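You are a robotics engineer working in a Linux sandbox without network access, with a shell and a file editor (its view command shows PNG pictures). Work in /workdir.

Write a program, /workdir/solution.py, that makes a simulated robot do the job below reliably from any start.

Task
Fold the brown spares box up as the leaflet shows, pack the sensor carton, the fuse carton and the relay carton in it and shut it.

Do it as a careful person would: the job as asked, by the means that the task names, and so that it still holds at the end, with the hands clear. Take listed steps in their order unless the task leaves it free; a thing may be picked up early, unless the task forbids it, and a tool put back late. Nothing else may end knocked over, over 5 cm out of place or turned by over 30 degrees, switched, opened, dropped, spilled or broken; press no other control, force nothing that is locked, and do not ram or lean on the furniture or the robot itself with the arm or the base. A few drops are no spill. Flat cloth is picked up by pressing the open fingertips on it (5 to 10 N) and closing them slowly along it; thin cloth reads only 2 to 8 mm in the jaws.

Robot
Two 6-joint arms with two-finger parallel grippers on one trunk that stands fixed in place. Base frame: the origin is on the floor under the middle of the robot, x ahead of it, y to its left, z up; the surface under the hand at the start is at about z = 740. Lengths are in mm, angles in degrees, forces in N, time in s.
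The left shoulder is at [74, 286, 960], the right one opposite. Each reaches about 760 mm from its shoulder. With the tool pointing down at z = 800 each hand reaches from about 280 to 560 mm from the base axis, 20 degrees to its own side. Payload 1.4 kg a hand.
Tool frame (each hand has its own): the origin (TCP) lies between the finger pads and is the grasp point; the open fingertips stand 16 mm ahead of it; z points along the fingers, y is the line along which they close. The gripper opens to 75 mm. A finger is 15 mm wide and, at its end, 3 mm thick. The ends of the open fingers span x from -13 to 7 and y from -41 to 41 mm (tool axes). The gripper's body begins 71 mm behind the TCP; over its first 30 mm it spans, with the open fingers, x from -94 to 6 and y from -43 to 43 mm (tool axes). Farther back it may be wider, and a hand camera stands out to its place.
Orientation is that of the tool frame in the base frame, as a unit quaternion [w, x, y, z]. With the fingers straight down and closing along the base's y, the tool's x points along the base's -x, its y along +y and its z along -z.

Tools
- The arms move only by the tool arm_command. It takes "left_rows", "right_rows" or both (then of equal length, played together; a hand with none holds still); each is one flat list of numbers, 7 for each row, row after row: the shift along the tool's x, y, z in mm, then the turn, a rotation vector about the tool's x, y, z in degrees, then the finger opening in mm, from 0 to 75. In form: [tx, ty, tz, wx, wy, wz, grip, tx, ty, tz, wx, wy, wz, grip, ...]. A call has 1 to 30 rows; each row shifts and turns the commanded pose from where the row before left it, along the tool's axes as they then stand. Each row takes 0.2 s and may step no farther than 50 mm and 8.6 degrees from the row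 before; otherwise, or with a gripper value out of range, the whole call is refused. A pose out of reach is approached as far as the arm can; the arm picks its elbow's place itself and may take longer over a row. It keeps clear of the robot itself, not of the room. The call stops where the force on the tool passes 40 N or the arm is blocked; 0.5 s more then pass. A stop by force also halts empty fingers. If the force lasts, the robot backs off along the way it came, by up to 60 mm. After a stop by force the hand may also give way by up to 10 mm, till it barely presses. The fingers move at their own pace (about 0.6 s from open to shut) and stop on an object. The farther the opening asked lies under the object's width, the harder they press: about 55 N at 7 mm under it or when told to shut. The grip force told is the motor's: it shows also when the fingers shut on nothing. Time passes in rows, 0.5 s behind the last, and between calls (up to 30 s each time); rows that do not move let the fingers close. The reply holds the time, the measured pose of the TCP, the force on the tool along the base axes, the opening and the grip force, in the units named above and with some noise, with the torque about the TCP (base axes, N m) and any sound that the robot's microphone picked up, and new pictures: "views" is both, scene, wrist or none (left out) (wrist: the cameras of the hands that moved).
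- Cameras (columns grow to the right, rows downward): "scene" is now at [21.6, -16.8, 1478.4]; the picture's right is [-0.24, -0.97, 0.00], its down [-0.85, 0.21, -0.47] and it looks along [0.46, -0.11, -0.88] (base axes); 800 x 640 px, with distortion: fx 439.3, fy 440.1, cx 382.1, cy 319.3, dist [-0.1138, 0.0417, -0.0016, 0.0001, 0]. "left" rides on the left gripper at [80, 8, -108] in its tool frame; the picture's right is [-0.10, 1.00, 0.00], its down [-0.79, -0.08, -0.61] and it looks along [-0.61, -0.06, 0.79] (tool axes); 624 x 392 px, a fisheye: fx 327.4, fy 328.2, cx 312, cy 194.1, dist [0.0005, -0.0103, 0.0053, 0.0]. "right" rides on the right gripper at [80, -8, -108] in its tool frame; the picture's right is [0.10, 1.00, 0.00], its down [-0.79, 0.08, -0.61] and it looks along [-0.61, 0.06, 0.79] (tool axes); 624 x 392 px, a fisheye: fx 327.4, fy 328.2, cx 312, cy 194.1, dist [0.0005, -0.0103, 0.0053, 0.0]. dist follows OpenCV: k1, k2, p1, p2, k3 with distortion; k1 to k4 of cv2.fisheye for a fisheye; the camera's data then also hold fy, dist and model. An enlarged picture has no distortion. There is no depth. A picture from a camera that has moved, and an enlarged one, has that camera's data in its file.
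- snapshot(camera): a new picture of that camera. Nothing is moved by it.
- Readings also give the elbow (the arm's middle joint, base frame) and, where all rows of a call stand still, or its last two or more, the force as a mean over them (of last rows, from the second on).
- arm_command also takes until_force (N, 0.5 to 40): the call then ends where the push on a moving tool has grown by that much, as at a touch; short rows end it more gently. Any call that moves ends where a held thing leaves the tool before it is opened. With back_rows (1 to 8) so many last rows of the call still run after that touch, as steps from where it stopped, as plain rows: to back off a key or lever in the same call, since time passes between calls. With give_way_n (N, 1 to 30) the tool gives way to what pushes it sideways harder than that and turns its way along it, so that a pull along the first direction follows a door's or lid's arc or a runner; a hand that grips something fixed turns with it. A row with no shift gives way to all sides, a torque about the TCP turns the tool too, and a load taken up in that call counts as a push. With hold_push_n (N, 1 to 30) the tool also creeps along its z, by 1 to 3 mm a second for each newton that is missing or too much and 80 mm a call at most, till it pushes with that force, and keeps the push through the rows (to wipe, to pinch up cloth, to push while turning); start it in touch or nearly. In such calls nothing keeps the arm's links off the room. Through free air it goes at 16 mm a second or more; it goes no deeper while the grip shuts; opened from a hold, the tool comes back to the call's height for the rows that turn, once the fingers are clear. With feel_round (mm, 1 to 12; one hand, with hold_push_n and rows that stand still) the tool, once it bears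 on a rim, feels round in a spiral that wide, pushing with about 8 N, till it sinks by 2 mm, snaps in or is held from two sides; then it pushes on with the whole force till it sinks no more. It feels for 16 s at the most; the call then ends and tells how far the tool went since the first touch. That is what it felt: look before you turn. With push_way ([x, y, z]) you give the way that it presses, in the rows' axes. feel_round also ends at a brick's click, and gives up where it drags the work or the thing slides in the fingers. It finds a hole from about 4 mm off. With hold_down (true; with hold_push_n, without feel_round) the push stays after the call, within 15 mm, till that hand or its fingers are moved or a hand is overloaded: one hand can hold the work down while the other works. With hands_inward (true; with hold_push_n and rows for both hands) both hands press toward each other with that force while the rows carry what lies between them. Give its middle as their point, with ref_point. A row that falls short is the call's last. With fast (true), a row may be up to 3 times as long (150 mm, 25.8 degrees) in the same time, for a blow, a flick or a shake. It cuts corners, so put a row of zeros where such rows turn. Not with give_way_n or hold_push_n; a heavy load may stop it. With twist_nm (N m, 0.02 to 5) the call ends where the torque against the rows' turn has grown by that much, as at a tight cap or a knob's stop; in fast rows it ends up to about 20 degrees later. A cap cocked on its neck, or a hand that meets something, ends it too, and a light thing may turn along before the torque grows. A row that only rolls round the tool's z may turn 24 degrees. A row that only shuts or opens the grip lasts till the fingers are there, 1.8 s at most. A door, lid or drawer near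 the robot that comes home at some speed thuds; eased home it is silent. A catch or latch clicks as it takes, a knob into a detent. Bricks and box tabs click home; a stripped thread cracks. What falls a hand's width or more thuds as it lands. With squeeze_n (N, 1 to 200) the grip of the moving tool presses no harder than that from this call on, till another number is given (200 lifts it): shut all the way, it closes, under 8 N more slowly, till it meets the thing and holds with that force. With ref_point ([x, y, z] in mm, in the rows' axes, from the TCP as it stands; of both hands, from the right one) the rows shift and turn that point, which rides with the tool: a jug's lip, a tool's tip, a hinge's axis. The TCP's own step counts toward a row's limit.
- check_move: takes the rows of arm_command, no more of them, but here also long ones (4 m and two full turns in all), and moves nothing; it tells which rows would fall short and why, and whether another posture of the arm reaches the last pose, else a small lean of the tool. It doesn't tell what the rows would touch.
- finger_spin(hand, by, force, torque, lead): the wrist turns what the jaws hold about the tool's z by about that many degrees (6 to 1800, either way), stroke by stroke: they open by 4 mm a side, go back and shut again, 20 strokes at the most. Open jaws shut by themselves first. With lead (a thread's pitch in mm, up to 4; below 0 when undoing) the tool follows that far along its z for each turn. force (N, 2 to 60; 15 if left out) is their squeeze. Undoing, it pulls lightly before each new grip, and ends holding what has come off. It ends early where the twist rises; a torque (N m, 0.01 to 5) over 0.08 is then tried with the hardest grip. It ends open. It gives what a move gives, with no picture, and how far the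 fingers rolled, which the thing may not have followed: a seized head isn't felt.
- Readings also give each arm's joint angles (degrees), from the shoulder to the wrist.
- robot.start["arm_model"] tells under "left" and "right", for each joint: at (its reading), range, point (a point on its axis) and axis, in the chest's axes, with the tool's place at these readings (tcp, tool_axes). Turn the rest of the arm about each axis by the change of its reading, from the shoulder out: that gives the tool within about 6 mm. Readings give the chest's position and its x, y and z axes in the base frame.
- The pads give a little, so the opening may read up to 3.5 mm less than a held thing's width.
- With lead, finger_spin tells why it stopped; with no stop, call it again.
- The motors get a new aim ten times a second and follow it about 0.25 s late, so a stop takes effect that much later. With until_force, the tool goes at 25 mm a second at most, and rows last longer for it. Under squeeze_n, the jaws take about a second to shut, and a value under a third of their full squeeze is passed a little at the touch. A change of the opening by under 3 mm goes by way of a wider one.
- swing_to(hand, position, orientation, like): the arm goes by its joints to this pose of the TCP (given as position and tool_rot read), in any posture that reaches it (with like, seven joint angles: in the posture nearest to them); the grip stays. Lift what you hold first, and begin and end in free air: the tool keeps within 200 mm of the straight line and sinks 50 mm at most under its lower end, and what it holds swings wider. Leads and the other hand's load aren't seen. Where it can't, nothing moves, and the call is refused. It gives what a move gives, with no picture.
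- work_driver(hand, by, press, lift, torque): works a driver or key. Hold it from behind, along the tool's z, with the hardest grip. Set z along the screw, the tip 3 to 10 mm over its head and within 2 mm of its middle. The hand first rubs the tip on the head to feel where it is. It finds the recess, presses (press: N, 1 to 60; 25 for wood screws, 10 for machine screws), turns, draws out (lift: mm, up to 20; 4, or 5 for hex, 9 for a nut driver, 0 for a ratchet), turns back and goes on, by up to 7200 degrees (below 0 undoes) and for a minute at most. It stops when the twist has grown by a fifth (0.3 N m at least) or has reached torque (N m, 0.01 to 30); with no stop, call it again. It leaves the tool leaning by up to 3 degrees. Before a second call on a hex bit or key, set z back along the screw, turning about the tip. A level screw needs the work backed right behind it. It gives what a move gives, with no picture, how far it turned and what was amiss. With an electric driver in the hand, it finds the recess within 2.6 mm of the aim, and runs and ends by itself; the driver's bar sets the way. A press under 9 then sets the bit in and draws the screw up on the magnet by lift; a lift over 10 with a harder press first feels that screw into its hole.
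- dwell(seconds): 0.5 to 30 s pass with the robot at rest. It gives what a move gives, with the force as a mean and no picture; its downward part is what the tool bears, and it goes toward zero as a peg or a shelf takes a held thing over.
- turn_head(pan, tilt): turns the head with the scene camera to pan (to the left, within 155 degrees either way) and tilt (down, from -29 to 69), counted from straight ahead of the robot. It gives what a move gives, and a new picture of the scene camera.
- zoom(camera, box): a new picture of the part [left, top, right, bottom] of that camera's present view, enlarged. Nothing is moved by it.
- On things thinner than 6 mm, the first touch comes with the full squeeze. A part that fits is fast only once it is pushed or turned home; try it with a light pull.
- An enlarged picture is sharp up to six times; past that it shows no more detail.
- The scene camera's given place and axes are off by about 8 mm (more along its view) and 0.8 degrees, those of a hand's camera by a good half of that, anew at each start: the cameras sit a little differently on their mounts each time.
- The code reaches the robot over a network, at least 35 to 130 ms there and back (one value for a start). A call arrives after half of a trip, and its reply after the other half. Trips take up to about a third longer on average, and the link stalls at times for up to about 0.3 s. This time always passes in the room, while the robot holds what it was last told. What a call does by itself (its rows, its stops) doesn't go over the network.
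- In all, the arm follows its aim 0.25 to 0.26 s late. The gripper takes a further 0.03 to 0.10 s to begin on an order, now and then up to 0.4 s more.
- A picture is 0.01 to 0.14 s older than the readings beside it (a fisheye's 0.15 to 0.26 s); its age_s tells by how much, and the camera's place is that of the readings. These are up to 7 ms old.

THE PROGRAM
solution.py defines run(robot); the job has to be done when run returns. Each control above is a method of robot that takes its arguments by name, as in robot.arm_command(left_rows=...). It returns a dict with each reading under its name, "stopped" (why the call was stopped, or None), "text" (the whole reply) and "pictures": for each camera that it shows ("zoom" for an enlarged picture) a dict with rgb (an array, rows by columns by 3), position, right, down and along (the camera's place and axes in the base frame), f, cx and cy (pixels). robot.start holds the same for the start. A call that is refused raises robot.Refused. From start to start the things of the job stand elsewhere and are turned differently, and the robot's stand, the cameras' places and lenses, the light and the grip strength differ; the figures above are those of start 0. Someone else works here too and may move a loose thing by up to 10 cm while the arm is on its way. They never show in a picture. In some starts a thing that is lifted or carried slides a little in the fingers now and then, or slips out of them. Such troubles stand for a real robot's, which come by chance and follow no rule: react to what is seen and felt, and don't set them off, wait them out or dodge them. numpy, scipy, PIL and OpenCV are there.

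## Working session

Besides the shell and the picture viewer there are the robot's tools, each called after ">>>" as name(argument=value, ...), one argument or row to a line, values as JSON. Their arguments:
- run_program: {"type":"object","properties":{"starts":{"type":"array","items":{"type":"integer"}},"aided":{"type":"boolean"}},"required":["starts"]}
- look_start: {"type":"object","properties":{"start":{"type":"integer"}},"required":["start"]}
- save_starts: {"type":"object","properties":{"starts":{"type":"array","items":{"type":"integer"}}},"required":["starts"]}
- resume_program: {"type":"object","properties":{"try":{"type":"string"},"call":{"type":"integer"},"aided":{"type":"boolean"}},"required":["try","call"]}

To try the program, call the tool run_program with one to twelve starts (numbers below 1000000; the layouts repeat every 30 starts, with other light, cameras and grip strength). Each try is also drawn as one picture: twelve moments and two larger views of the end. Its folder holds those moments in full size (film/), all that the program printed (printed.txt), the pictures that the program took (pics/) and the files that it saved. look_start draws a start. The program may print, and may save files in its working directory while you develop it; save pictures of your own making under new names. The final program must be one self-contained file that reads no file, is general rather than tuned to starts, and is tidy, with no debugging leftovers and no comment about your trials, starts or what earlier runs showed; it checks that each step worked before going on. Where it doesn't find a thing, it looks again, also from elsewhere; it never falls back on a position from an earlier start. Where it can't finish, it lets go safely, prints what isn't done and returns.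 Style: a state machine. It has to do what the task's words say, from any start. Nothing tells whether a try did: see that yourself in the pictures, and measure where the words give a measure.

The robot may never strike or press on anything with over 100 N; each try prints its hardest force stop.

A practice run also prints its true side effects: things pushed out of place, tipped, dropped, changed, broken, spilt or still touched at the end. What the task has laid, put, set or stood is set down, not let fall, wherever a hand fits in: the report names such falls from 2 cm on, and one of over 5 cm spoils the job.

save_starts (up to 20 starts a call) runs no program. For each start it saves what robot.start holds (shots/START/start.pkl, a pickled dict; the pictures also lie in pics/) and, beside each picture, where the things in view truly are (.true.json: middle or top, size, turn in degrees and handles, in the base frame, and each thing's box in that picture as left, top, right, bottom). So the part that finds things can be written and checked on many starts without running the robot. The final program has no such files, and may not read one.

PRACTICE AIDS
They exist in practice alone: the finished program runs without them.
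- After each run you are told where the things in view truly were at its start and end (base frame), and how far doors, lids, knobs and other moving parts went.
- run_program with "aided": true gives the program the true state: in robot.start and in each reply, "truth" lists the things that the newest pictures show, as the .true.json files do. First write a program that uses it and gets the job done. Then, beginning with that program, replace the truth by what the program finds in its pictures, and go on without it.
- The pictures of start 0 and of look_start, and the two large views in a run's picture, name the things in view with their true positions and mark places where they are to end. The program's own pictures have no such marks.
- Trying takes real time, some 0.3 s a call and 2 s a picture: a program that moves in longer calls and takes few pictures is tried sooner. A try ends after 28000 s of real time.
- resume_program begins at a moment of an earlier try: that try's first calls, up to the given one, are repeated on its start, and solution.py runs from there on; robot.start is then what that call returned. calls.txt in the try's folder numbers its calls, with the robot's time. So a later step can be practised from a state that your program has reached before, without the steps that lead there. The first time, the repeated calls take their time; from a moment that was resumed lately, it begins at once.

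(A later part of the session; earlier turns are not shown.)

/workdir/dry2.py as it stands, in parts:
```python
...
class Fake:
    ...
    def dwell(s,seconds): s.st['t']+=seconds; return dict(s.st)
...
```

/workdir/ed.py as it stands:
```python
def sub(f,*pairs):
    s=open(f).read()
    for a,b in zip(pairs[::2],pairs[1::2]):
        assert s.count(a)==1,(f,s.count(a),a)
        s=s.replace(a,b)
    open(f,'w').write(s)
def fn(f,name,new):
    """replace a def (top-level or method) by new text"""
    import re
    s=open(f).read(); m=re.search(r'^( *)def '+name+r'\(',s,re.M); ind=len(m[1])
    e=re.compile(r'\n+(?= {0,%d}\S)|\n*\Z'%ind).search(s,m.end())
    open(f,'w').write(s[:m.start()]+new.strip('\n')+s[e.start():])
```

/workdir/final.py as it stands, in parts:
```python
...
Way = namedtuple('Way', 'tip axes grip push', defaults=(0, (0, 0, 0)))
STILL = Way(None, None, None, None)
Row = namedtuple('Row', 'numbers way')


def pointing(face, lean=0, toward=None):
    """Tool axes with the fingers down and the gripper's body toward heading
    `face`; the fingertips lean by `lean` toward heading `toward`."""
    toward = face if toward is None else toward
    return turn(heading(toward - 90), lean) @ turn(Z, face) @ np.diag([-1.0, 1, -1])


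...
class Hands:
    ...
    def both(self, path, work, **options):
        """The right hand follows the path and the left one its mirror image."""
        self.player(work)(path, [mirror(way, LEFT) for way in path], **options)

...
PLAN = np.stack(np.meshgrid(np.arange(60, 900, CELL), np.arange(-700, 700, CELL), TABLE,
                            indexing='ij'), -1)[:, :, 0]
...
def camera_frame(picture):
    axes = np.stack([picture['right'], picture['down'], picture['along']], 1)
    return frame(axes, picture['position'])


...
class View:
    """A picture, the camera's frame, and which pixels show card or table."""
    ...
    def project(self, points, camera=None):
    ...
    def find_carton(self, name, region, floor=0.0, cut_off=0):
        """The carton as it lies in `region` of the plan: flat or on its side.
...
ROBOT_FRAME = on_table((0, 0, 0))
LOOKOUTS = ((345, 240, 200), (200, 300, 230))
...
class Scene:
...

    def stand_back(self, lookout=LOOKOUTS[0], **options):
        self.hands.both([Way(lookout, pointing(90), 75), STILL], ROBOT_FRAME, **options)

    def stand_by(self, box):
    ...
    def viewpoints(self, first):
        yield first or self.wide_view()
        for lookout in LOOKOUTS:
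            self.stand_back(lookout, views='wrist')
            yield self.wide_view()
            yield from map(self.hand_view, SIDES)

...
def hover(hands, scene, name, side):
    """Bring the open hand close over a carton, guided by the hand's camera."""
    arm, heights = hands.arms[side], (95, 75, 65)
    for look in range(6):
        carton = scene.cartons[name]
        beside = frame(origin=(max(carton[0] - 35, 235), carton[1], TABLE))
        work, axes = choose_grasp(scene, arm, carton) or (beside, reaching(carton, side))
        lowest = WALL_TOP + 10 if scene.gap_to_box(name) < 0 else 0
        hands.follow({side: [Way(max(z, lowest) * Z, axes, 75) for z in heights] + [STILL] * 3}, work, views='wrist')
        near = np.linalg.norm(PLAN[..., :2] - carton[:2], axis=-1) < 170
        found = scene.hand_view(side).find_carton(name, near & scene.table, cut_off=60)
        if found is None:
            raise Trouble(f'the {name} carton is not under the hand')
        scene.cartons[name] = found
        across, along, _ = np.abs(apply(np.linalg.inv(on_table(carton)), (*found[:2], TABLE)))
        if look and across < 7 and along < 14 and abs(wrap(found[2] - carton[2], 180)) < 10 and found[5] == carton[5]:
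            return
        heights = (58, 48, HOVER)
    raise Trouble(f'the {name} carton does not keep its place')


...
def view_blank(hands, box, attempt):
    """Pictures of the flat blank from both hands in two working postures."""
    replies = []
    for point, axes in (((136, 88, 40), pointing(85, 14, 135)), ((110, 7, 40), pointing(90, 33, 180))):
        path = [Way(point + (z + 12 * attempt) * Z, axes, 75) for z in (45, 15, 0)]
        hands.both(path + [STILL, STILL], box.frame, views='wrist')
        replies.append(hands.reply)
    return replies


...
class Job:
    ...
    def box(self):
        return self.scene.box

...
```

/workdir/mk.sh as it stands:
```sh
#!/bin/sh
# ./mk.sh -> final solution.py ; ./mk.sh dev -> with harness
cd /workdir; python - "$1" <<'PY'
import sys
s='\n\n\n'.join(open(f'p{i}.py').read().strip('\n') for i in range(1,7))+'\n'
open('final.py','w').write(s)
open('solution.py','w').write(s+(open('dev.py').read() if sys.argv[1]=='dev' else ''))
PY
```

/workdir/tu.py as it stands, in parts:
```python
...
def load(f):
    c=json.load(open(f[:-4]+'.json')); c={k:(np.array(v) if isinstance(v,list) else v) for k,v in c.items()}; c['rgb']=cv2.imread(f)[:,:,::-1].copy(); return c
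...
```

View /workdir/runs/104_start152/film.png

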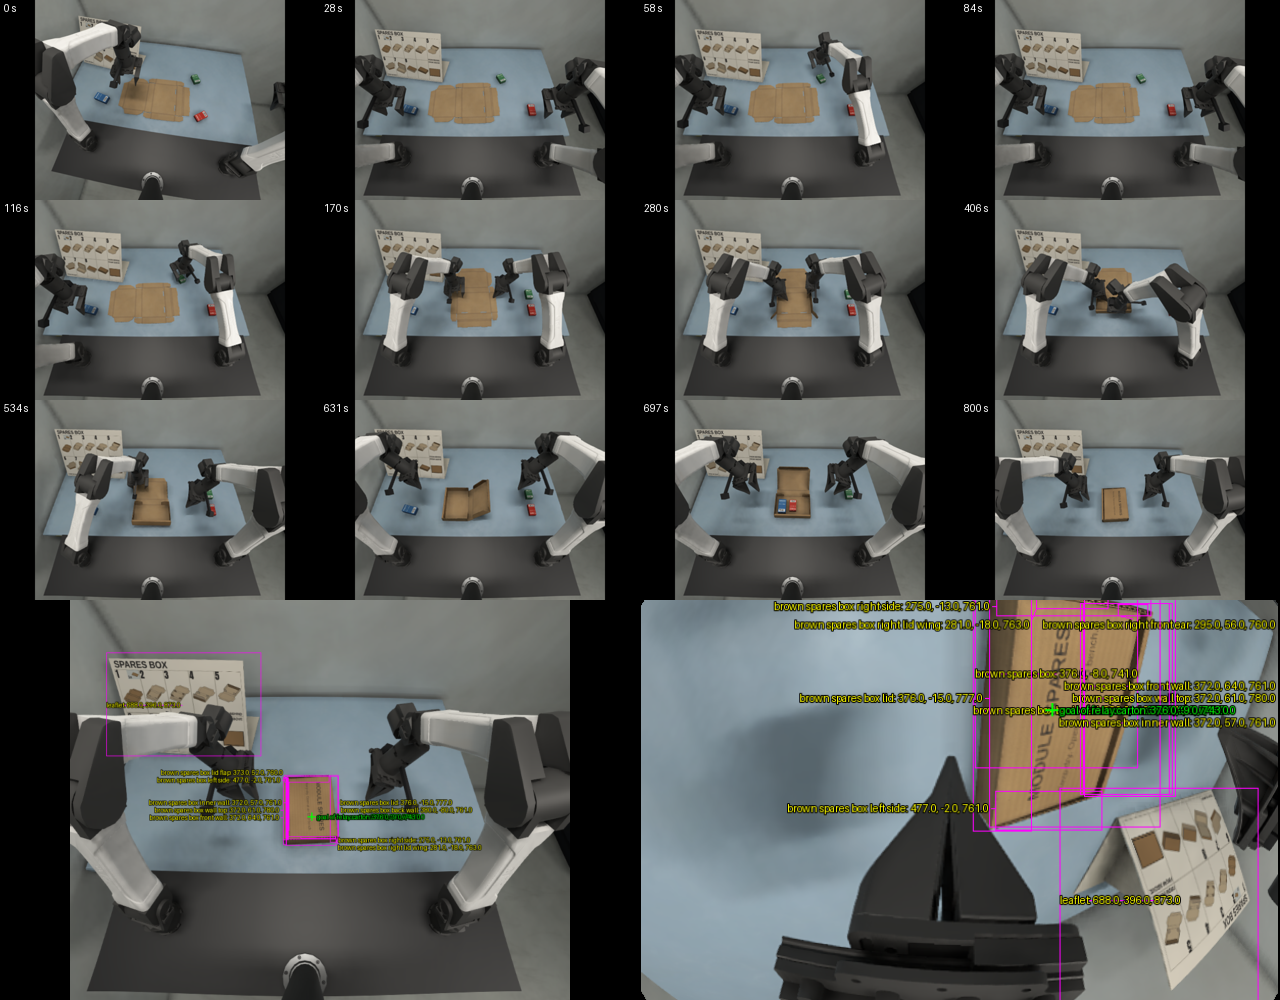

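```bash
cd /workdir; cat mont.py; ls runs/104_start152/pics/*.png | head -40 | xargs -n1 basename | tr '\n' ' '; python mont.py a 5 380 $(for s in 150 151 152 153 154 155 156 157 158 159; do ls runs/104_start$s/pics/*zoom.png | tail -4 | head -1; done) $(for s in 150 151 152 153 154 155 156 157 158 159; do ls runs/104_start$s/pics/*zoom.png | tail -1; done)
```

```text
import sys,glob
from PIL import Image,ImageDraw
# mont.py out cols width files...
out,cols,w=sys.argv[1],int(sys.argv[2]),int(sys.argv[3]); fs=sys.argv[4:]
ims=[Image.open(f).convert('RGB') for f in fs]; ims=[i.resize((w,int(i.height*w/i.width)),Image.LANCZOS) for i in ims]
rows=[ims[i:i+cols] for i in range(0,len(ims),cols)]; H=[max(i.height for i in r) for r in rows]
M=Image.new('RGB',(w*cols,sum(H))); d=ImageDraw.Draw(M)
for k,i in enumerate(ims):
    x,y=w*(k%cols),sum(H[:k//cols]); M.paste(i,(x,y)); d.text((x+3,y+3),fs[k].replace('runs/','').replace('/pics','')[:-4],fill=(255,255,0))
M.save('pics/'+out+'.png')
000_left.png 000_right.png 000_scene.png 002_scene.png 003_right.png 005_right.png 014_scene.png 015_right.png 017_right.png 018_right.png 023_scene.png 024_right.png 026_right.png 027_right.png 032_scene.png 033_right.png 035_right.png 036_right.png 041_scene.png 042_right.png 044_right.png 045_right.png 050_scene.png 051_right.png 053_right.png 054_right.png 055_right.png 063_scene.png 070_zoom.png 076_zoom.png 077_left.png 077_right.png 078_left.png 078_right.png 080_zoom.png 086_zoom.png 089_zoom.png 094_zoom.png 100_zoom.png 110_zoom.png 
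```

View /workdir/pics/a.png

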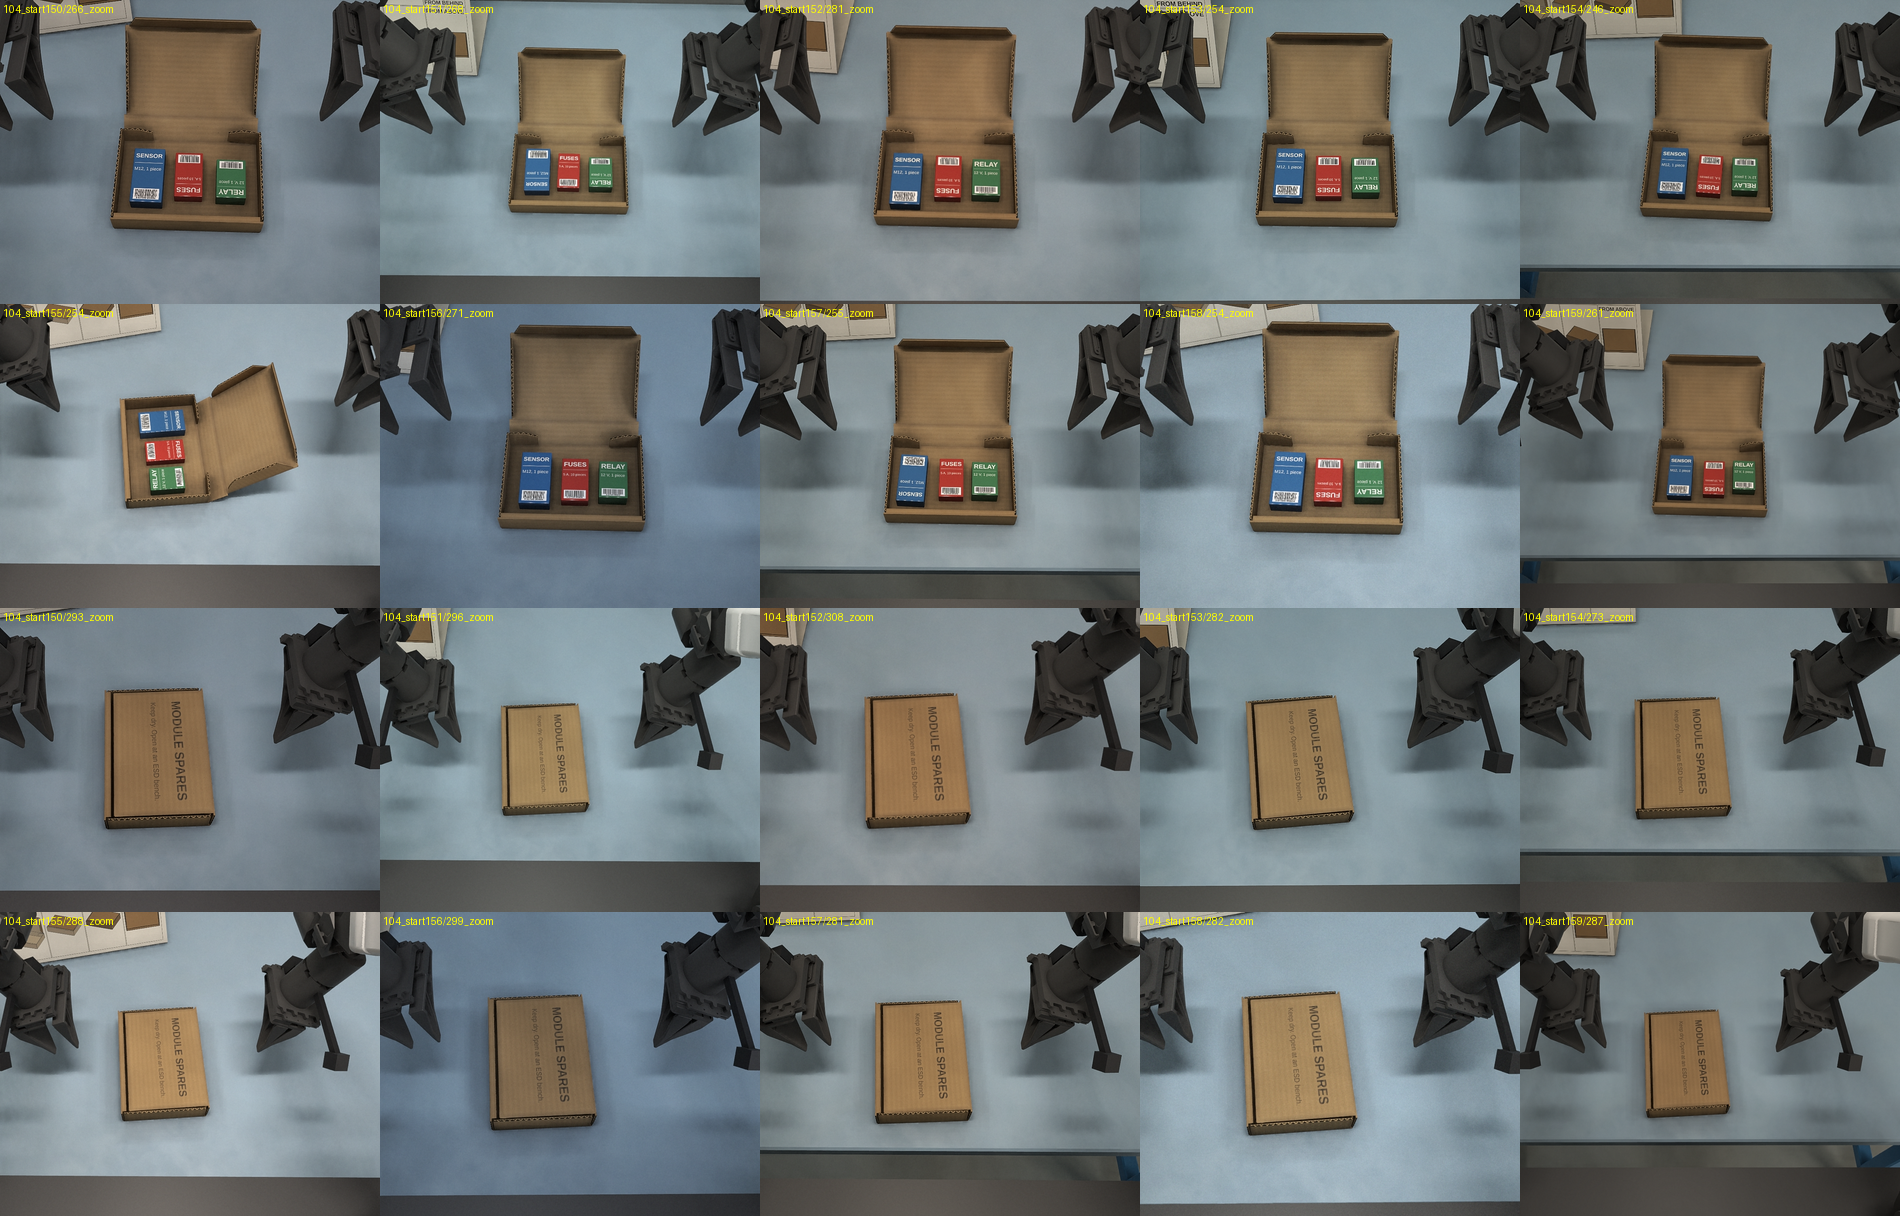

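```bash
cd /workdir && P=runs/104_start152/pics; python mont.py a 4 470 $P/015_right.png $P/017_right.png $P/018_right.png $P/024_right.png $P/026_right.png $P/027_right.png $P/045_right.png $P/051_right.png $P/053_right.png $P/054_right.png $P/055_right.png; sed -n 8,20p runs/104_start152/calls.txt | cut -c1-160; cat $P/018_right.json | head -c 700
```

```text
8 25.3 s arm_command
9 27.6 s arm_command
10 27.7 s snapshot
11 33.9 s arm_command
12 36.1 s arm_command
13 39.2 s arm_command
14 41.4 s arm_command
15 46.0 s arm_command
16 46.2 s snapshot
17 52.3 s arm_command
18 54.7 s arm_command
19 57.8 s arm_command
20 60.2 s arm_command
{"position": [551.2, -230.2, 865.6], "right": [-0.5535, 0.8285, -0.0843], "down": [0.2584, 0.2672, 0.9284], "along": [0.7917, 0.4921, -0.3619], "f": 327.4, "cx": 312.0, "cy": 194.1, "fy": 328.2, "dist": [0.0005, -0.0103, 0.0053, 0.0], "model": "fisheye", "age_s": 0.25}
```

View /workdir/pics/a.png

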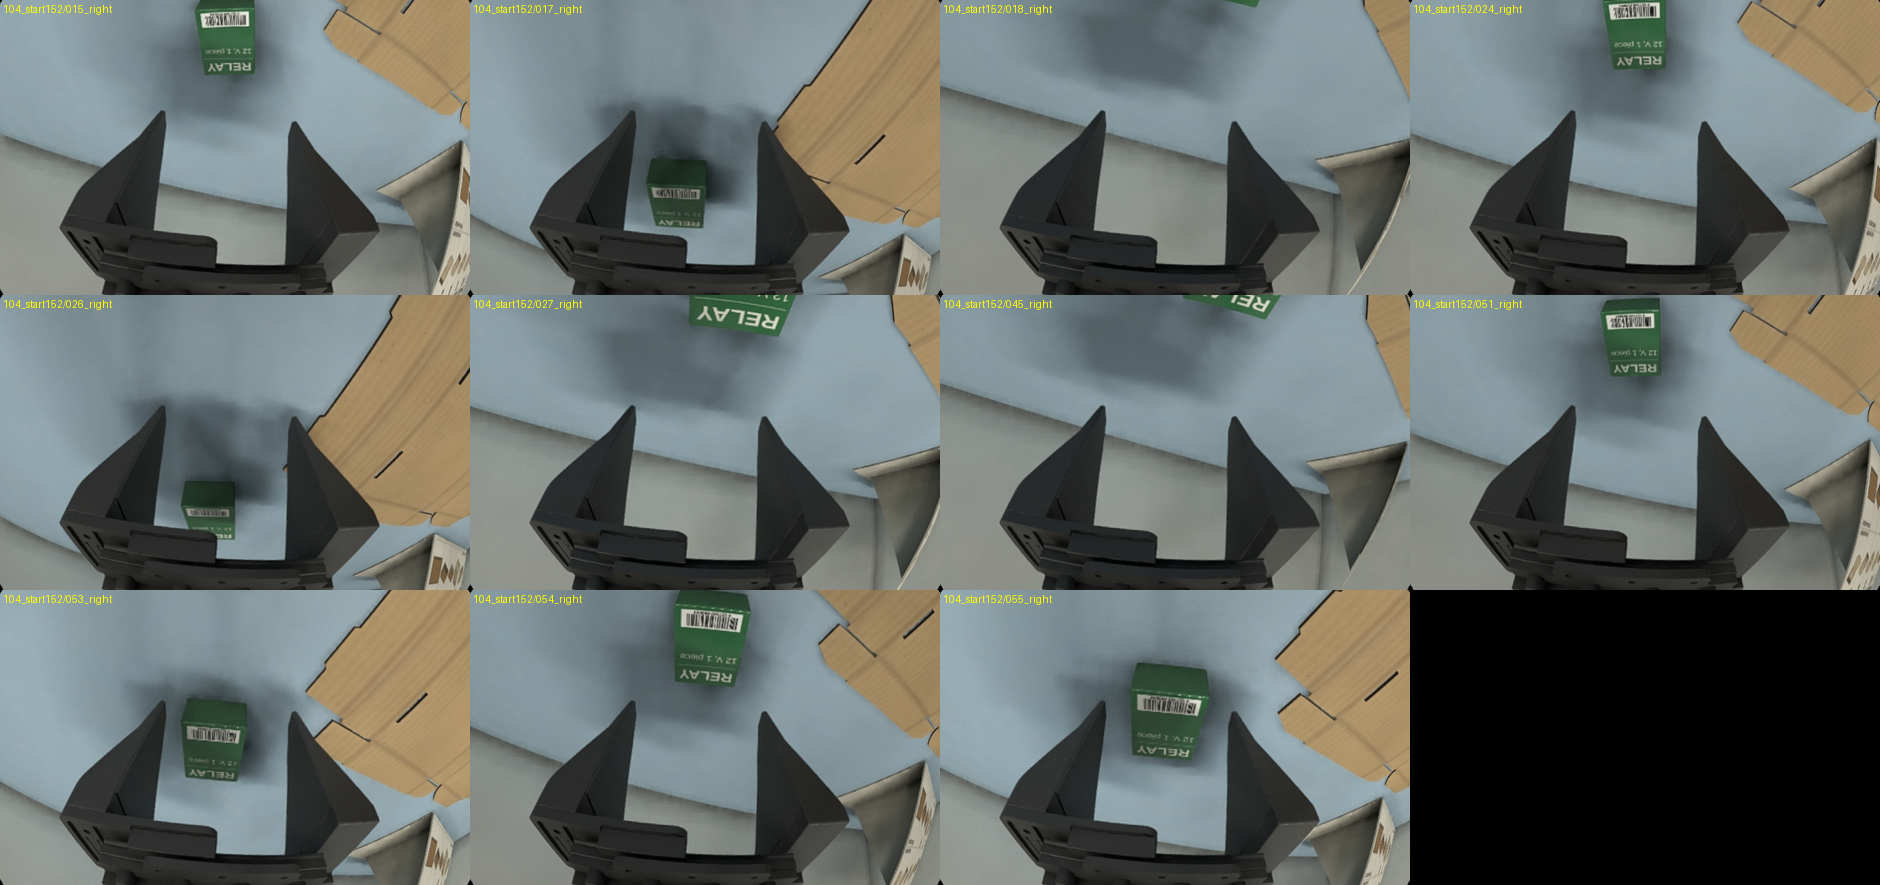

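```bash
cd /workdir && cat > /tmp/t.py <<'EOF'
import json,numpy as np
from PIL import Image
from final import *
np.set_printoptions(precision=1,suppress=True)
P='runs/104_start152/pics/'
for n in ('003','005','015','017','018','024','026','027','051','053','054','055'):
    p=json.load(open(P+n+'_right.json')); p['rgb']=np.array(Image.open(P+n+'_right.png').convert('RGB'))
    for k in('position','right','down','along'): p[k]=np.array(p[k])
    v=View(p,camera_frame(p)); name='fuse' if n<'010' else 'relay'; c=(317,-222) if n<'010' else (570,-187)
    near=np.linalg.norm(PLAN[...,:2]-c,axis=-1)<170
    print(n,p['position'],p['along'],p['age_s'],v.project(np.array([*c,760.])),v.find_carton(name,near,cut_off=60))
for n in ('002','014','023','050'):
    p=json.load(open(P+n+'_scene.json')); p['rgb']=np.array(Image.open(P+n+'_scene.png').convert('RGB'))
    v=View(p,camera_frame(p)); print(n,v.find_carton('relay',np.ones(PLAN.shape[:2],bool)))
EOF
PYTHONPATH=. python /tmp/t.py
```

```text
Traceback (most recent call last):
  File "/tmp/t.py", line 3, in <module>
    from final import *
  File "/workdir/final.py", line 13, in <module>
    import cv2
ModuleNotFoundError: No module named 'cv2'
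```

>>> save_starts(
  starts=[152],
)

```text
shots/152: start.pkl, pics/000_scene.true.json, pics/000_right.true.json, pics/000_left.true.json
```

```bash
cd /workdir && cp /tmp/t.py t152.py && python t152.py
```

```text
003 [ 247.4 -142.3  913.3] [ 0.5 -0.6 -0.7] 0.248 [324.6 122.8] [ 306.5 -225.   126.8   40.    70.    20. ]
005 [ 251.6 -143.3  889.7] [ 0.5 -0.6 -0.7] 0.242 [318.8 143.1] [ 308.  -226.   126.8   40.    70.    20. ]
015 [ 474.9 -219.1  923.1] [ 0.7  0.3 -0.7] 0.249 [301.2 104.9] [ 522.  -208.    20.2   42.    60.    26. ]
017 [ 443.2 -244.3  883.6] [ 0.6  0.3 -0.7] 0.245 [295.3 214.2] [ 636. -172.   27.   42.   60.   26.]
018 [ 551.2 -230.2  865.6] [ 0.8  0.5 -0.4] 0.25 [422.2 -69. ] None
024 [ 474.4 -218.1  909.2] [ 0.7  0.3 -0.7] 0.218 [296.4 127.7] None
026 [ 417.1 -247.2  883. ] [ 0.6  0.3 -0.7] 0.233 [294.5 241.1] [ 636. -171.   27.   42.   60.   26.]
027 [ 541.2 -227.7  851.6] [ 0.8  0.4 -0.4] 0.218 [402.3 -23.6] None
051 [ 474.9 -217.1  925.2] [ 0.7  0.3 -0.7] 0.235 [298.4  97.8] [ 545. -200.   27.   42.   60.   26.]
053 [ 461.7 -244.8  885.2] [ 0.6  0.4 -0.7] 0.234 [295.6 197. ] [ 584.  -187.5   27.    42.    60.    26. ]
054 [ 498.3 -235.   893. ] [ 0.7  0.4 -0.6] 0.243 [332.1  78.9] [ 569.  -196.5   26.2   42.    60.    26. ]
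055 [ 478.1 -246.7  865.5] [ 0.6  0.4 -0.7] 0.229 [313.1 181.8] [ 572.5 -193.5   25.5   42.    60.    26. ]
002 [ 598. -183.   18.   42.   60.   26.]
014 [ 598. -184.   24.   42.   60.   26.]
023 [ 598. -184.   24.   42.   60.   26.]
050 [ 598. -184.   24.   42.   60.   26.]
```

```bash
cd /workdir && cp solution.py bak103/solution.py && cat > solution.py <<'EOF'
def run(robot):
    r=robot.start; print(r['t'],r['right_position'],r['right_joint angles'])
    for i in range(14):
        r=robot.dwell(seconds=0.5+0.04*(i%3)); print(r['t'],r['right_position'],r['right_joint angles'])
EOF
```

```text
(no output)
```

>>> resume_program(
  try="104_start152",
  call=11,
)

```text
start 152: the program ran to its end; ended at 50 s after 14 calls; force stops 0; side effects: none; picture: runs/106_start152/film.png
truly, at the start (base frame, mm): brown spares box middle [403.0, -2.0, 741.0], turned 2.0 degrees; sensor carton middle [341.0, 378.0, 752.0], turned -14.0 degrees; brown spares box inside top [403.0, 0.0, 743.0], turned 2.0 degrees; fuse carton middle [317.0, -222.0, 750.0], turned 34.0 degrees; relay carton middle [570.0, -187.0, 753.0], turned -65.0 degrees; brown spares box lid middle [398.0, 174.0, 741.0], turned to 0.0 degrees (shut 90.0, open 0.0); brown spares box left lid wing middle [287.0, 173.0, 741.0], turned to 0.0 degrees (shut 90.0, open 0.0); brown spares box lid flap middle [395.0, 255.0, 741.0], turned to 0.0 degrees (shut 90.0, open 0.0); brown spares box back wall middle [400.0, 89.0, 741.0], turned to -0.0 degrees (shut 90.0, open 0.0); brown spares box left back ear middle [280.0, 84.0, 741.0], turned to 0.0 degrees (shut 90.0, open 0.0); brown spares box right lid wing middle [509.0, 180.0, 741.0], turned to 0.0 degrees (shut 90.0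, open 0.0); brown spares box right back ear middle [521.0, 92.0, 741.0], turned to 0.0 degrees (shut 90.0, open 0.0); brown spares box left side middle [283.0, -6.0, 741.0], turned to 0.0 degrees (shut 90.0, open 0.0); brown spares box right side middle [524.0, 2.0, 741.0], turned to 0.0 degrees (shut 90.0, open 0.0); brown spares box front wall middle [406.0, -93.0, 741.0], turned to -0.0 degrees (shut 90.0, open 0.0); brown spares box left front ear middle [286.0, -97.0, 741.0], turned to 0.0 degrees (shut 90.0, open 0.0)
truly, at the end (base frame, mm): brown spares box middle [403.0, -2.0, 741.0], turned 2.0 degrees; sensor carton middle [341.0, 378.0, 752.0], turned -14.0 degrees; brown spares box inside top [403.0, 0.0, 743.0], turned 2.0 degrees; fuse carton middle [342.0, -352.0, 750.0], turned 91.0 degrees; relay carton middle [570.0, -187.0, 753.0], turned -65.0 degrees; brown spares box right front ear middle [526.0, -90.0, 741.0], turned to 0.0 degrees (shut 90.0, open 0.0); brown spares box inner wall middle [407.0, -137.0, 741.0], turned to 0.0 degrees (shut 90.0, open 0.0); brown spares box wall top middle [407.0, -115.0, 741.0], turned to -0.0 degrees (shut 90.0, open 0.0); brown spares box front wall middle [406.0, -93.0, 741.0], turned to -0.0 degrees (shut 90.0, open 0.0); brown spares box right side middle [524.0, 2.0, 741.0], turned to 0.0 degrees (shut 90.0, open 0.0); brown spares box left lid wing middle [287.0, 173.0, 741.0], turned to 0.0 degrees (shut 90.0, open 0.0); brown spares box lid flap middle [395.0, 255.0, 741.0], turned to 0.0 degrees (shut 90.0, open 0.0); brown spares box right back ear middle [521.0, 92.0, 741.0], turned to 0.0 degrees (shut 90.0, open 0.0); brown spares box left front ear middle [286.0, -97.0, 741.0], turned to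 0.0 degrees (shut 90.0, open 0.0); brown spares box lid middle [398.0, 174.0, 741.0], turned to 0.0 degrees (shut 90.0, open 0.0); brown spares box back wall middle [400.0, 89.0, 741.0], turned to -0.0 degrees (shut 90.0, open 0.0)
truly, parts that move: brown spares box lid turns from 90 (shut) to 0 (open) degrees: 0 at the start, 0 to 0 on the way, 0 at the end; brown spares box left lid wing turns from 90 (shut) to 0 (open) degrees: 0 at the start, 0 to 0 on the way, 0 at the end; brown spares box lid flap turns from 90 (shut) to 0 (open) degrees: 0 at the start, 0 to 0 on the way, 0 at the end; brown spares box back wall turns from 90 (shut) to 0 (open) degrees: -0 at the start, -0 to -0 on the way, -0 at the end; brown spares box left back ear turns from 90 (shut) to 0 (open) degrees: 0 at the start, 0 to 0 on the way, 0 at the end; brown spares box right lid wing turns from 90 (shut) to 0 (open) degrees: 0 at the start, 0 to 0 on the way, 0 at the end; brown spares box right back ear turns from 90 (shut) to 0 (open) degrees: 0 at the start, 0 to 0 on the way, 0 at the end; brown spares box left side turns from 90 (shut) to 0 (open) degrees: 0 at the start, 0 to 0 on the way, 0 at the end
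33.9 [563.7, -181.3, 829.6] [13.6, 72.6, 0.0, 23.1, 74.9, 89.6, -5.5]
35.0 [563.8, -181.2, 829.4] [13.6, 72.7, 0.0, 23.1, 74.8, 89.6, -5.5]
36.2 [563.7, -181.1, 829.2] [13.6, 72.7, 0.0, 23.2, 74.8, 89.6, -5.5]
37.4 [563.7, -180.9, 828.9] [13.6, 72.7, 0.0, 23.2, 74.8, 89.6, -5.5]
38.5 [563.6, -180.8, 828.8] [13.6, 72.7, 0.0, 23.2, 74.8, 89.6, -5.5]
39.6 [563.5, -180.8, 828.6] [13.6, 72.7, 0.0, 23.2, 74.8, 89.6, -5.5]
40.9 [563.4, -180.7, 828.4] [13.7, 72.7, 0.0, 23.2, 74.8, 89.6, -5.5]
42.0 [563.2, -180.6, 828.5] [13.7, 72.7, 0.0, 23.3, 74.8, 89.6, -5.5]
43.1 [563.1, -180.6, 828.3] [13.7, 72.7, 0.0, 23.3, 74.8, 89.6, -5.5]
44.4 [563.0, -180.5, 828.1] [13.7, 72.7, 0.0, 23.3, 74.8, 89.6, -5.5]
45.5 [562.9, -180.4, 828.0] [13.7, 72.8, 0.0, 23.3, 74.8, 89.6, -5.5]
46.6 [562.9, -180.5, 827.6] [13.7, 72.8, 0.0, 23.3, 74.8, 89.6, -5.5]
47.8 [562.8, -180.4, 827.5] [13.7, 72.8, 0.0, 23.3, 74.8, 89.6, -5.5]
49.0 [562.7, -180.3, 827.3] [13.7, 72.8, 0.0, 23.3, 74.8, 89.6, -5.5]
50.1 [562.7, -180.3, 827.2] [13.7, 72.8, 0.0, 23.4, 74.8, 89.6, -5.5]
```

>>> resume_program(
  try="104_start152",
  call=12,
)

```text
start 152: the program ran to its end; ended at 52 s after 14 calls; force stops 0; side effects: none; picture: runs/107_start152/film.png
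truly, at the start (base frame, mm): brown spares box middle [403.0, -2.0, 741.0], turned 2.0 degrees; sensor carton middle [341.0, 378.0, 752.0], turned -14.0 degrees; brown spares box inside top [403.0, 0.0, 743.0], turned 2.0 degrees; fuse carton middle [317.0, -222.0, 750.0], turned 34.0 degrees; relay carton middle [570.0, -187.0, 753.0], turned -65.0 degrees; brown spares box lid middle [398.0, 174.0, 741.0], turned to 0.0 degrees (shut 90.0, open 0.0); brown spares box left lid wing middle [287.0, 173.0, 741.0], turned to 0.0 degrees (shut 90.0, open 0.0); brown spares box lid flap middle [395.0, 255.0, 741.0], turned to 0.0 degrees (shut 90.0, open 0.0); brown spares box back wall middle [400.0, 89.0, 741.0], turned to -0.0 degrees (shut 90.0, open 0.0); brown spares box left back ear middle [280.0, 84.0, 741.0], turned to 0.0 degrees (shut 90.0, open 0.0); brown spares box right lid wing middle [509.0, 180.0, 741.0], turned to 0.0 degrees (shut 90.0, open 0.0); brown spares box right back ear middle [521.0, 92.0, 741.0], turned to 0.0 degrees (shut 90.0, open 0.0); brown spares box left side middle [283.0, -6.0, 741.0], turned to 0.0 degrees (shut 90.0, open 0.0); brown spares box right side middle [524.0, 2.0, 741.0], turned to 0.0 degrees (shut 90.0, open 0.0); brown spares box front wall middle [406.0, -93.0, 741.0], turned to -0.0 degrees (shut 90.0, open 0.0); brown spares box left front ear middle [286.0, -97.0, 741.0], turned to 0.0 degrees (shut 90.0, open 0.0)
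truly, at the end (base frame, mm): brown spares box middle [403.0, -2.0, 741.0], turned 2.0 degrees; sensor carton middle [341.0, 378.0, 752.0], turned -14.0 degrees; brown spares box inside top [403.0, 0.0, 743.0], turned 2.0 degrees; fuse carton middle [342.0, -352.0, 750.0], turned 91.0 degrees; relay carton middle [570.0, -187.0, 753.0], turned -65.0 degrees; brown spares box right front ear middle [526.0, -90.0, 741.0], turned to 0.0 degrees (shut 90.0, open 0.0); brown spares box inner wall middle [407.0, -137.0, 741.0], turned to 0.0 degrees (shut 90.0, open 0.0); brown spares box wall top middle [407.0, -115.0, 741.0], turned to -0.0 degrees (shut 90.0, open 0.0); brown spares box front wall middle [406.0, -93.0, 741.0], turned to -0.0 degrees (shut 90.0, open 0.0); brown spares box right side middle [524.0, 2.0, 741.0], turned to 0.0 degrees (shut 90.0, open 0.0); brown spares box left front ear middle [286.0, -97.0, 741.0], turned to 0.0 degrees (shut 90.0, open 0.0); brown spares box left lid wing middle [287.0, 173.0, 741.0], turned to 0.0 degrees (shut 90.0, open 0.0); brown spares box lid flap middle [395.0, 255.0, 741.0], turned to 0.0 degrees (shut 90.0, open 0.0); brown spares box right back ear middle [521.0, 92.0, 741.0], turned to 0.0 degrees (shut 90.0, open 0.0); brown spares box left side middle [283.0, -6.0, 741.0], turned to 0.0 degrees (shut 90.0, open 0.0); brown spares box lid middle [398.0, 174.0, 741.0], turned to 0.0 degrees (shut 90.0, open 0.0)
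truly, parts that move: brown spares box lid turns from 90 (shut) to 0 (open) degrees: 0 at the start, 0 to 0 on the way, 0 at the end; brown spares box left lid wing turns from 90 (shut) to 0 (open) degrees: 0 at the start, 0 to 0 on the way, 0 at the end; brown spares box lid flap turns from 90 (shut) to 0 (open) degrees: 0 at the start, 0 to 0 on the way, 0 at the end; brown spares box back wall turns from 90 (shut) to 0 (open) degrees: -0 at the start, -0 to -0 on the way, -0 at the end; brown spares box left back ear turns from 90 (shut) to 0 (open) degrees: 0 at the start, 0 to 0 on the way, 0 at the end; brown spares box right lid wing turns from 90 (shut) to 0 (open) degrees: 0 at the start, 0 to 0 on the way, 0 at the end; brown spares box right back ear turns from 90 (shut) to 0 (open) degrees: 0 at the start, 0 to 0 on the way, 0 at the end; brown spares box left side turns from 90 (shut) to 0 (open) degrees: 0 at the start, 0 to 0 on the way, 0 at the end
36.1 [524.9, -200.9, 786.4] [12.6, 58.9, 0.0, 60.0, 54.2, 88.8, -10.8]
37.3 [527.3, -200.6, 787.7] [12.6, 58.9, 0.0, 59.6, 54.2, 88.8, -10.8]
38.4 [527.5, -200.6, 787.8] [12.6, 58.9, 0.0, 59.6, 54.2, 88.8, -10.8]
39.6 [527.6, -200.7, 787.8] [12.5, 58.9, 0.0, 59.6, 54.2, 88.8, -10.8]
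40.8 [527.7, -200.7, 787.8] [12.5, 59.0, 0.0, 59.5, 54.2, 88.8, -10.8]
41.9 [527.8, -200.8, 787.9] [12.5, 59.0, 0.0, 59.5, 54.2, 88.8, -10.8]
43.1 [527.9, -200.7, 788.2] [12.5, 59.0, 0.0, 59.5, 54.2, 88.7, -10.8]
44.2 [528.0, -200.8, 788.2] [12.5, 59.0, 0.0, 59.5, 54.2, 88.7, -10.8]
45.4 [528.1, -200.8, 788.2] [12.5, 59.0, 0.0, 59.5, 54.2, 88.7, -10.8]
46.6 [528.2, -200.9, 788.2] [12.5, 59.0, 0.0, 59.4, 54.2, 88.7, -10.8]
47.7 [528.3, -200.9, 788.2] [12.5, 59.0, 0.0, 59.4, 54.2, 88.7, -10.8]
48.9 [528.3, -200.9, 788.3] [12.5, 59.0, 0.0, 59.4, 54.2, 88.7, -10.8]
50.1 [528.4, -201.0, 788.3] [12.5, 59.0, 0.0, 59.4, 54.2, 88.7, -10.8]
51.2 [528.3, -201.1, 788.1] [12.5, 59.0, 0.0, 59.4, 54.2, 88.7, -10.8]
52.4 [528.4, -201.1, 788.1] [12.5, 59.0, 0.0, 59.3, 54.2, 88.7, -10.8]
```

```bash
cd /workdir && cp bak103/solution.py solution.py && cat >> solution.py <<'EOF'


def run(robot):
    np.set_printoptions(precision=1,suppress=True)
    r=robot.start
    near=np.linalg.norm(PLAN[...,:2]-(570,-187),axis=-1)<170
    for i in range(5):
        p=r['pictures']['right']; print(r['t'],r['right_position'],p['age_s'],View(p,camera_frame(p)).find_carton('relay',near,cut_off=60))
        if i==2: robot.dwell(seconds=0.5)
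        r=robot.snapshot(camera='right')
EOF
```

```text
(no output)
```

>>> resume_program(
  try="104_start152",
  call=11,
)

```text
start 152: the program crashed; ended at 34 s after 1 calls; force stops 0; side effects: none; picture: runs/108_start152/film.png
truly, at the start (base frame, mm): brown spares box middle [403.0, -2.0, 741.0], turned 2.0 degrees; sensor carton middle [341.0, 378.0, 752.0], turned -14.0 degrees; brown spares box inside top [403.0, 0.0, 743.0], turned 2.0 degrees; fuse carton middle [317.0, -222.0, 750.0], turned 34.0 degrees; relay carton middle [570.0, -187.0, 753.0], turned -65.0 degrees; brown spares box lid middle [398.0, 174.0, 741.0], turned to 0.0 degrees (shut 90.0, open 0.0); brown spares box left lid wing middle [287.0, 173.0, 741.0], turned to 0.0 degrees (shut 90.0, open 0.0); brown spares box lid flap middle [395.0, 255.0, 741.0], turned to 0.0 degrees (shut 90.0, open 0.0); brown spares box back wall middle [400.0, 89.0, 741.0], turned to -0.0 degrees (shut 90.0, open 0.0); brown spares box left back ear middle [280.0, 84.0, 741.0], turned to 0.0 degrees (shut 90.0, open 0.0); brown spares box right lid wing middle [509.0, 180.0, 741.0], turned to 0.0 degrees (shut 90.0, open 0.0); brown spares box right back ear middle [521.0, 92.0, 741.0], turned to 0.0 degrees (shut 90.0, open 0.0); brown spares box left side middle [283.0, -6.0, 741.0], turned to 0.0 degrees (shut 90.0, open 0.0); brown spares box right side middle [524.0, 2.0, 741.0], turned to 0.0 degrees (shut 90.0, open 0.0); brown spares box front wall middle [406.0, -93.0, 741.0], turned to -0.0 degrees (shut 90.0, open 0.0); brown spares box left front ear middle [286.0, -97.0, 741.0], turned to 0.0 degrees (shut 90.0, open 0.0)
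truly, at the end (base frame, mm): brown spares box middle [403.0, -2.0, 741.0], turned 2.0 degrees; sensor carton middle [341.0, 378.0, 752.0], turned -14.0 degrees; brown spares box inside top [403.0, 0.0, 743.0], turned 2.0 degrees; fuse carton middle [342.0, -352.0, 750.0], turned 91.0 degrees; relay carton middle [570.0, -187.0, 753.0], turned -65.0 degrees; brown spares box right front ear middle [526.0, -90.0, 741.0], turned to 0.0 degrees (shut 90.0, open 0.0); brown spares box inner wall middle [407.0, -137.0, 741.0], turned to 0.0 degrees (shut 90.0, open 0.0); brown spares box wall top middle [407.0, -115.0, 741.0], turned to -0.0 degrees (shut 90.0, open 0.0); brown spares box front wall middle [406.0, -93.0, 741.0], turned to -0.0 degrees (shut 90.0, open 0.0); brown spares box right side middle [524.0, 2.0, 741.0], turned to 0.0 degrees (shut 90.0, open 0.0); brown spares box left lid wing middle [287.0, 173.0, 741.0], turned to 0.0 degrees (shut 90.0, open 0.0); brown spares box lid flap middle [395.0, 255.0, 741.0], turned to 0.0 degrees (shut 90.0, open 0.0); brown spares box right back ear middle [521.0, 92.0, 741.0], turned to 0.0 degrees (shut 90.0, open 0.0); brown spares box left front ear middle [286.0, -97.0, 741.0], turned to 0.0 degrees (shut 90.0, open 0.0); brown spares box lid middle [398.0, 174.0, 741.0], turned to 0.0 degrees (shut 90.0, open 0.0); brown spares box back wall middle [400.0, 89.0, 741.0], turned to -0.0 degrees (shut 90.0, open 0.0)
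truly, parts that move: brown spares box lid turns from 90 (shut) to 0 (open) degrees: 0 at the start, 0 to 0 on the way, 0 at the end; brown spares box left lid wing turns from 90 (shut) to 0 (open) degrees: 0 at the start, 0 to 0 on the way, 0 at the end; brown spares box lid flap turns from 90 (shut) to 0 (open) degrees: 0 at the start, 0 to 0 on the way, 0 at the end; brown spares box back wall turns from 90 (shut) to 0 (open) degrees: -0 at the start, -0 to -0 on the way, -0 at the end; brown spares box left back ear turns from 90 (shut) to 0 (open) degrees: 0 at the start, 0 to 0 on the way, 0 at the end; brown spares box right lid wing turns from 90 (shut) to 0 (open) degrees: 0 at the start, 0 to 0 on the way, 0 at the end; brown spares box right back ear turns from 90 (shut) to 0 (open) degrees: 0 at the start, 0 to 0 on the way, 0 at the end; brown spares box left side turns from 90 (shut) to 0 (open) degrees: 0 at the start, 0 to 0 on the way, 0 at the end
33.9 [563.7, -181.3, 829.6] 0.249 [ 528.  -206.    22.5   42.    60.    26. ]
Traceback (most recent call last):
  File "solution.py", line 1911, in run
    p=r['pictures']['right']; print(r['t'],r['right_position'],p['age_s'],View(p,camera_frame(p)).find_carton('relay',near,cut_off=60))
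                                    ~^^^^^
KeyError: 't'
```

```bash
cd /workdir && sed -i "s/print(r\['t'\],r\['right_position'\],p\['age_s'\]/print(p['position'],p['age_s']/" solution.py
```

```text
(no output)
```

>>> resume_program(
  try="104_start152",
  call=11,
)

```text
start 152: the program ran to its end; ended at 37 s after 6 calls; force stops 0; side effects: none; picture: runs/109_start152/film.png
truly, at the start (base frame, mm): brown spares box middle [403.0, -2.0, 741.0], turned 2.0 degrees; sensor carton middle [341.0, 378.0, 752.0], turned -14.0 degrees; brown spares box inside top [403.0, 0.0, 743.0], turned 2.0 degrees; fuse carton middle [317.0, -222.0, 750.0], turned 34.0 degrees; relay carton middle [570.0, -187.0, 753.0], turned -65.0 degrees; brown spares box lid middle [398.0, 174.0, 741.0], turned to 0.0 degrees (shut 90.0, open 0.0); brown spares box left lid wing middle [287.0, 173.0, 741.0], turned to 0.0 degrees (shut 90.0, open 0.0); brown spares box lid flap middle [395.0, 255.0, 741.0], turned to 0.0 degrees (shut 90.0, open 0.0); brown spares box back wall middle [400.0, 89.0, 741.0], turned to -0.0 degrees (shut 90.0, open 0.0); brown spares box left back ear middle [280.0, 84.0, 741.0], turned to 0.0 degrees (shut 90.0, open 0.0); brown spares box right lid wing middle [509.0, 180.0, 741.0], turned to 0.0 degrees (shut 90.0, open 0.0); brown spares box right back ear middle [521.0, 92.0, 741.0], turned to 0.0 degrees (shut 90.0, open 0.0); brown spares box left side middle [283.0, -6.0, 741.0], turned to 0.0 degrees (shut 90.0, open 0.0); brown spares box right side middle [524.0, 2.0, 741.0], turned to 0.0 degrees (shut 90.0, open 0.0); brown spares box front wall middle [406.0, -93.0, 741.0], turned to -0.0 degrees (shut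 90.0, open 0.0); brown spares box left front ear middle [286.0, -97.0, 741.0], turned to 0.0 degrees (shut 90.0, open 0.0)
truly, at the end (base frame, mm): brown spares box middle [403.0, -2.0, 741.0], turned 2.0 degrees; sensor carton middle [341.0, 378.0, 752.0], turned -14.0 degrees; brown spares box inside top [403.0, 0.0, 743.0], turned 2.0 degrees; fuse carton middle [342.0, -352.0, 750.0], turned 91.0 degrees; relay carton middle [570.0, -187.0, 753.0], turned -65.0 degrees; brown spares box right front ear middle [526.0, -90.0, 741.0], turned to 0.0 degrees (shut 90.0, open 0.0); brown spares box inner wall middle [407.0, -137.0, 741.0], turned to 0.0 degrees (shut 90.0, open 0.0); brown spares box wall top middle [407.0, -115.0, 741.0], turned to -0.0 degrees (shut 90.0, open 0.0); brown spares box front wall middle [406.0, -93.0, 741.0], turned to -0.0 degrees (shut 90.0, open 0.0); brown spares box right side middle [524.0, 2.0, 741.0], turned to 0.0 degrees (shut 90.0, open 0.0); brown spares box left lid wing middle [287.0, 173.0, 741.0], turned to 0.0 degrees (shut 90.0, open 0.0); brown spares box lid flap middle [395.0, 255.0, 741.0], turned to 0.0 degrees (shut 90.0, open 0.0); brown spares box right back ear middle [521.0, 92.0, 741.0], turned to 0.0 degrees (shut 90.0, open 0.0); brown spares box left front ear middle [286.0, -97.0, 741.0], turned to 0.0 degrees (shut 90.0, open 0.0); brown spares box lid middle [398.0, 174.0, 741.0], turned to 0.0 degrees (shut 90.0, open 0.0); brown spares box back wall middle [400.0, 89.0, 741.0], turned to -0.0 degrees (shut 90.0, open 0.0)
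truly, parts that move: brown spares box lid turns from 90 (shut) to 0 (open) degrees: 0 at the start, 0 to 0 on the way, 0 at the end; brown spares box left lid wing turns from 90 (shut) to 0 (open) degrees: 0 at the start, 0 to 0 on the way, 0 at the end; brown spares box lid flap turns from 90 (shut) to 0 (open) degrees: 0 at the start, 0 to 0 on the way, 0 at the end; brown spares box back wall turns from 90 (shut) to 0 (open) degrees: -0 at the start, -0 to -0 on the way, -0 at the end; brown spares box left back ear turns from 90 (shut) to 0 (open) degrees: 0 at the start, 0 to 0 on the way, 0 at the end; brown spares box right lid wing turns from 90 (shut) to 0 (open) degrees: 0 at the start, 0 to 0 on the way, 0 at the end; brown spares box right back ear turns from 90 (shut) to 0 (open) degrees: 0 at the start, 0 to 0 on the way, 0 at the end; brown spares box left side turns from 90 (shut) to 0 (open) degrees: 0 at the start, 0 to 0 on the way, 0 at the end
[ 474.9 -218.9  923.2] 0.249 [ 528.  -206.    22.5   42.    60.    26. ]
[ 475.9 -218.8  924. ] 0.244 [ 532. -204.   21.   42.   60.   26.]
[ 475.9 -218.8  924. ] 0.229 [ 559. -194.   27.   42.   60.   26.]
[ 474.8 -218.9  922.9] 0.229 [ 571.5 -190.5   27.8   42.    60.    26. ]
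[ 474.8 -218.9  922.9] 0.217 [ 571.5 -190.5   27.8   42.    60.    26. ]
```

```bash
cd /workdir && rm t152.py && cat > /tmp/e.py <<'EOF'
from ed import *
sub('p2.py',"""STILL = Way(None, None, None, None)
""","""STILL = Way(None, None, None, None)
# A hand sways for a while after a move, and its camera with it.
SETTLE = [STILL] * 12
""")
sub('p4.py',"for z in heights] + [STILL] * 3, work" if False else "for z in heights] + [STILL] * 3}, work","for z in heights] + SETTLE}, work",
"""    def stand_back(self, lookout=LOOKOUTS[0], **options):
        self.hands.both([Way(lookout, pointing(90), 75), STILL], ROBOT_FRAME, **options)
""","""    def stand_back(self, lookout=LOOKOUTS[0]):
        self.hands.both([Way(lookout, pointing(90), 75), STILL], ROBOT_FRAME)
""",
"""            self.stand_back(lookout, views='wrist')
""","""            self.stand_back(lookout)
            self.hands.both(SETTLE, ROBOT_FRAME, views='wrist')
""")
sub('p5.py',"hands.both(path + [STILL, STILL], box.frame, views='wrist')","hands.both(path + SETTLE, box.frame, views='wrist')")
EOF
PYTHONPATH=. python /tmp/e.py && ./mk.sh && cmp final.py solution.py; grep -n "stand_back(\|views=" solution.py; awk 'length>120' solution.py; python -c "import solution"; md5sum solution.py; mkdir -p bak110; cp p?.py solution.py bak110/
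```

```text
918:    def stand_back(self, lookout=LOOKOUTS[0]):
931:        self.stand_back(LOOKOUTS[attempt % len(LOOKOUTS)])
975:        self.stand_back()
999:            self.stand_back(lookout)
1000:            self.hands.both(SETTLE, ROBOT_FRAME, views='wrist')
1106:        hands.follow({side: [Way(max(z, lowest) * Z, axes, 75) for z in heights] + SETTLE}, work, views='wrist')
1255:        hands.both(path + SETTLE, box.frame, views='wrist')
1689:            scene.stand_back()
da216affe438253eb10a2e9a50040ba7  solution.py
```

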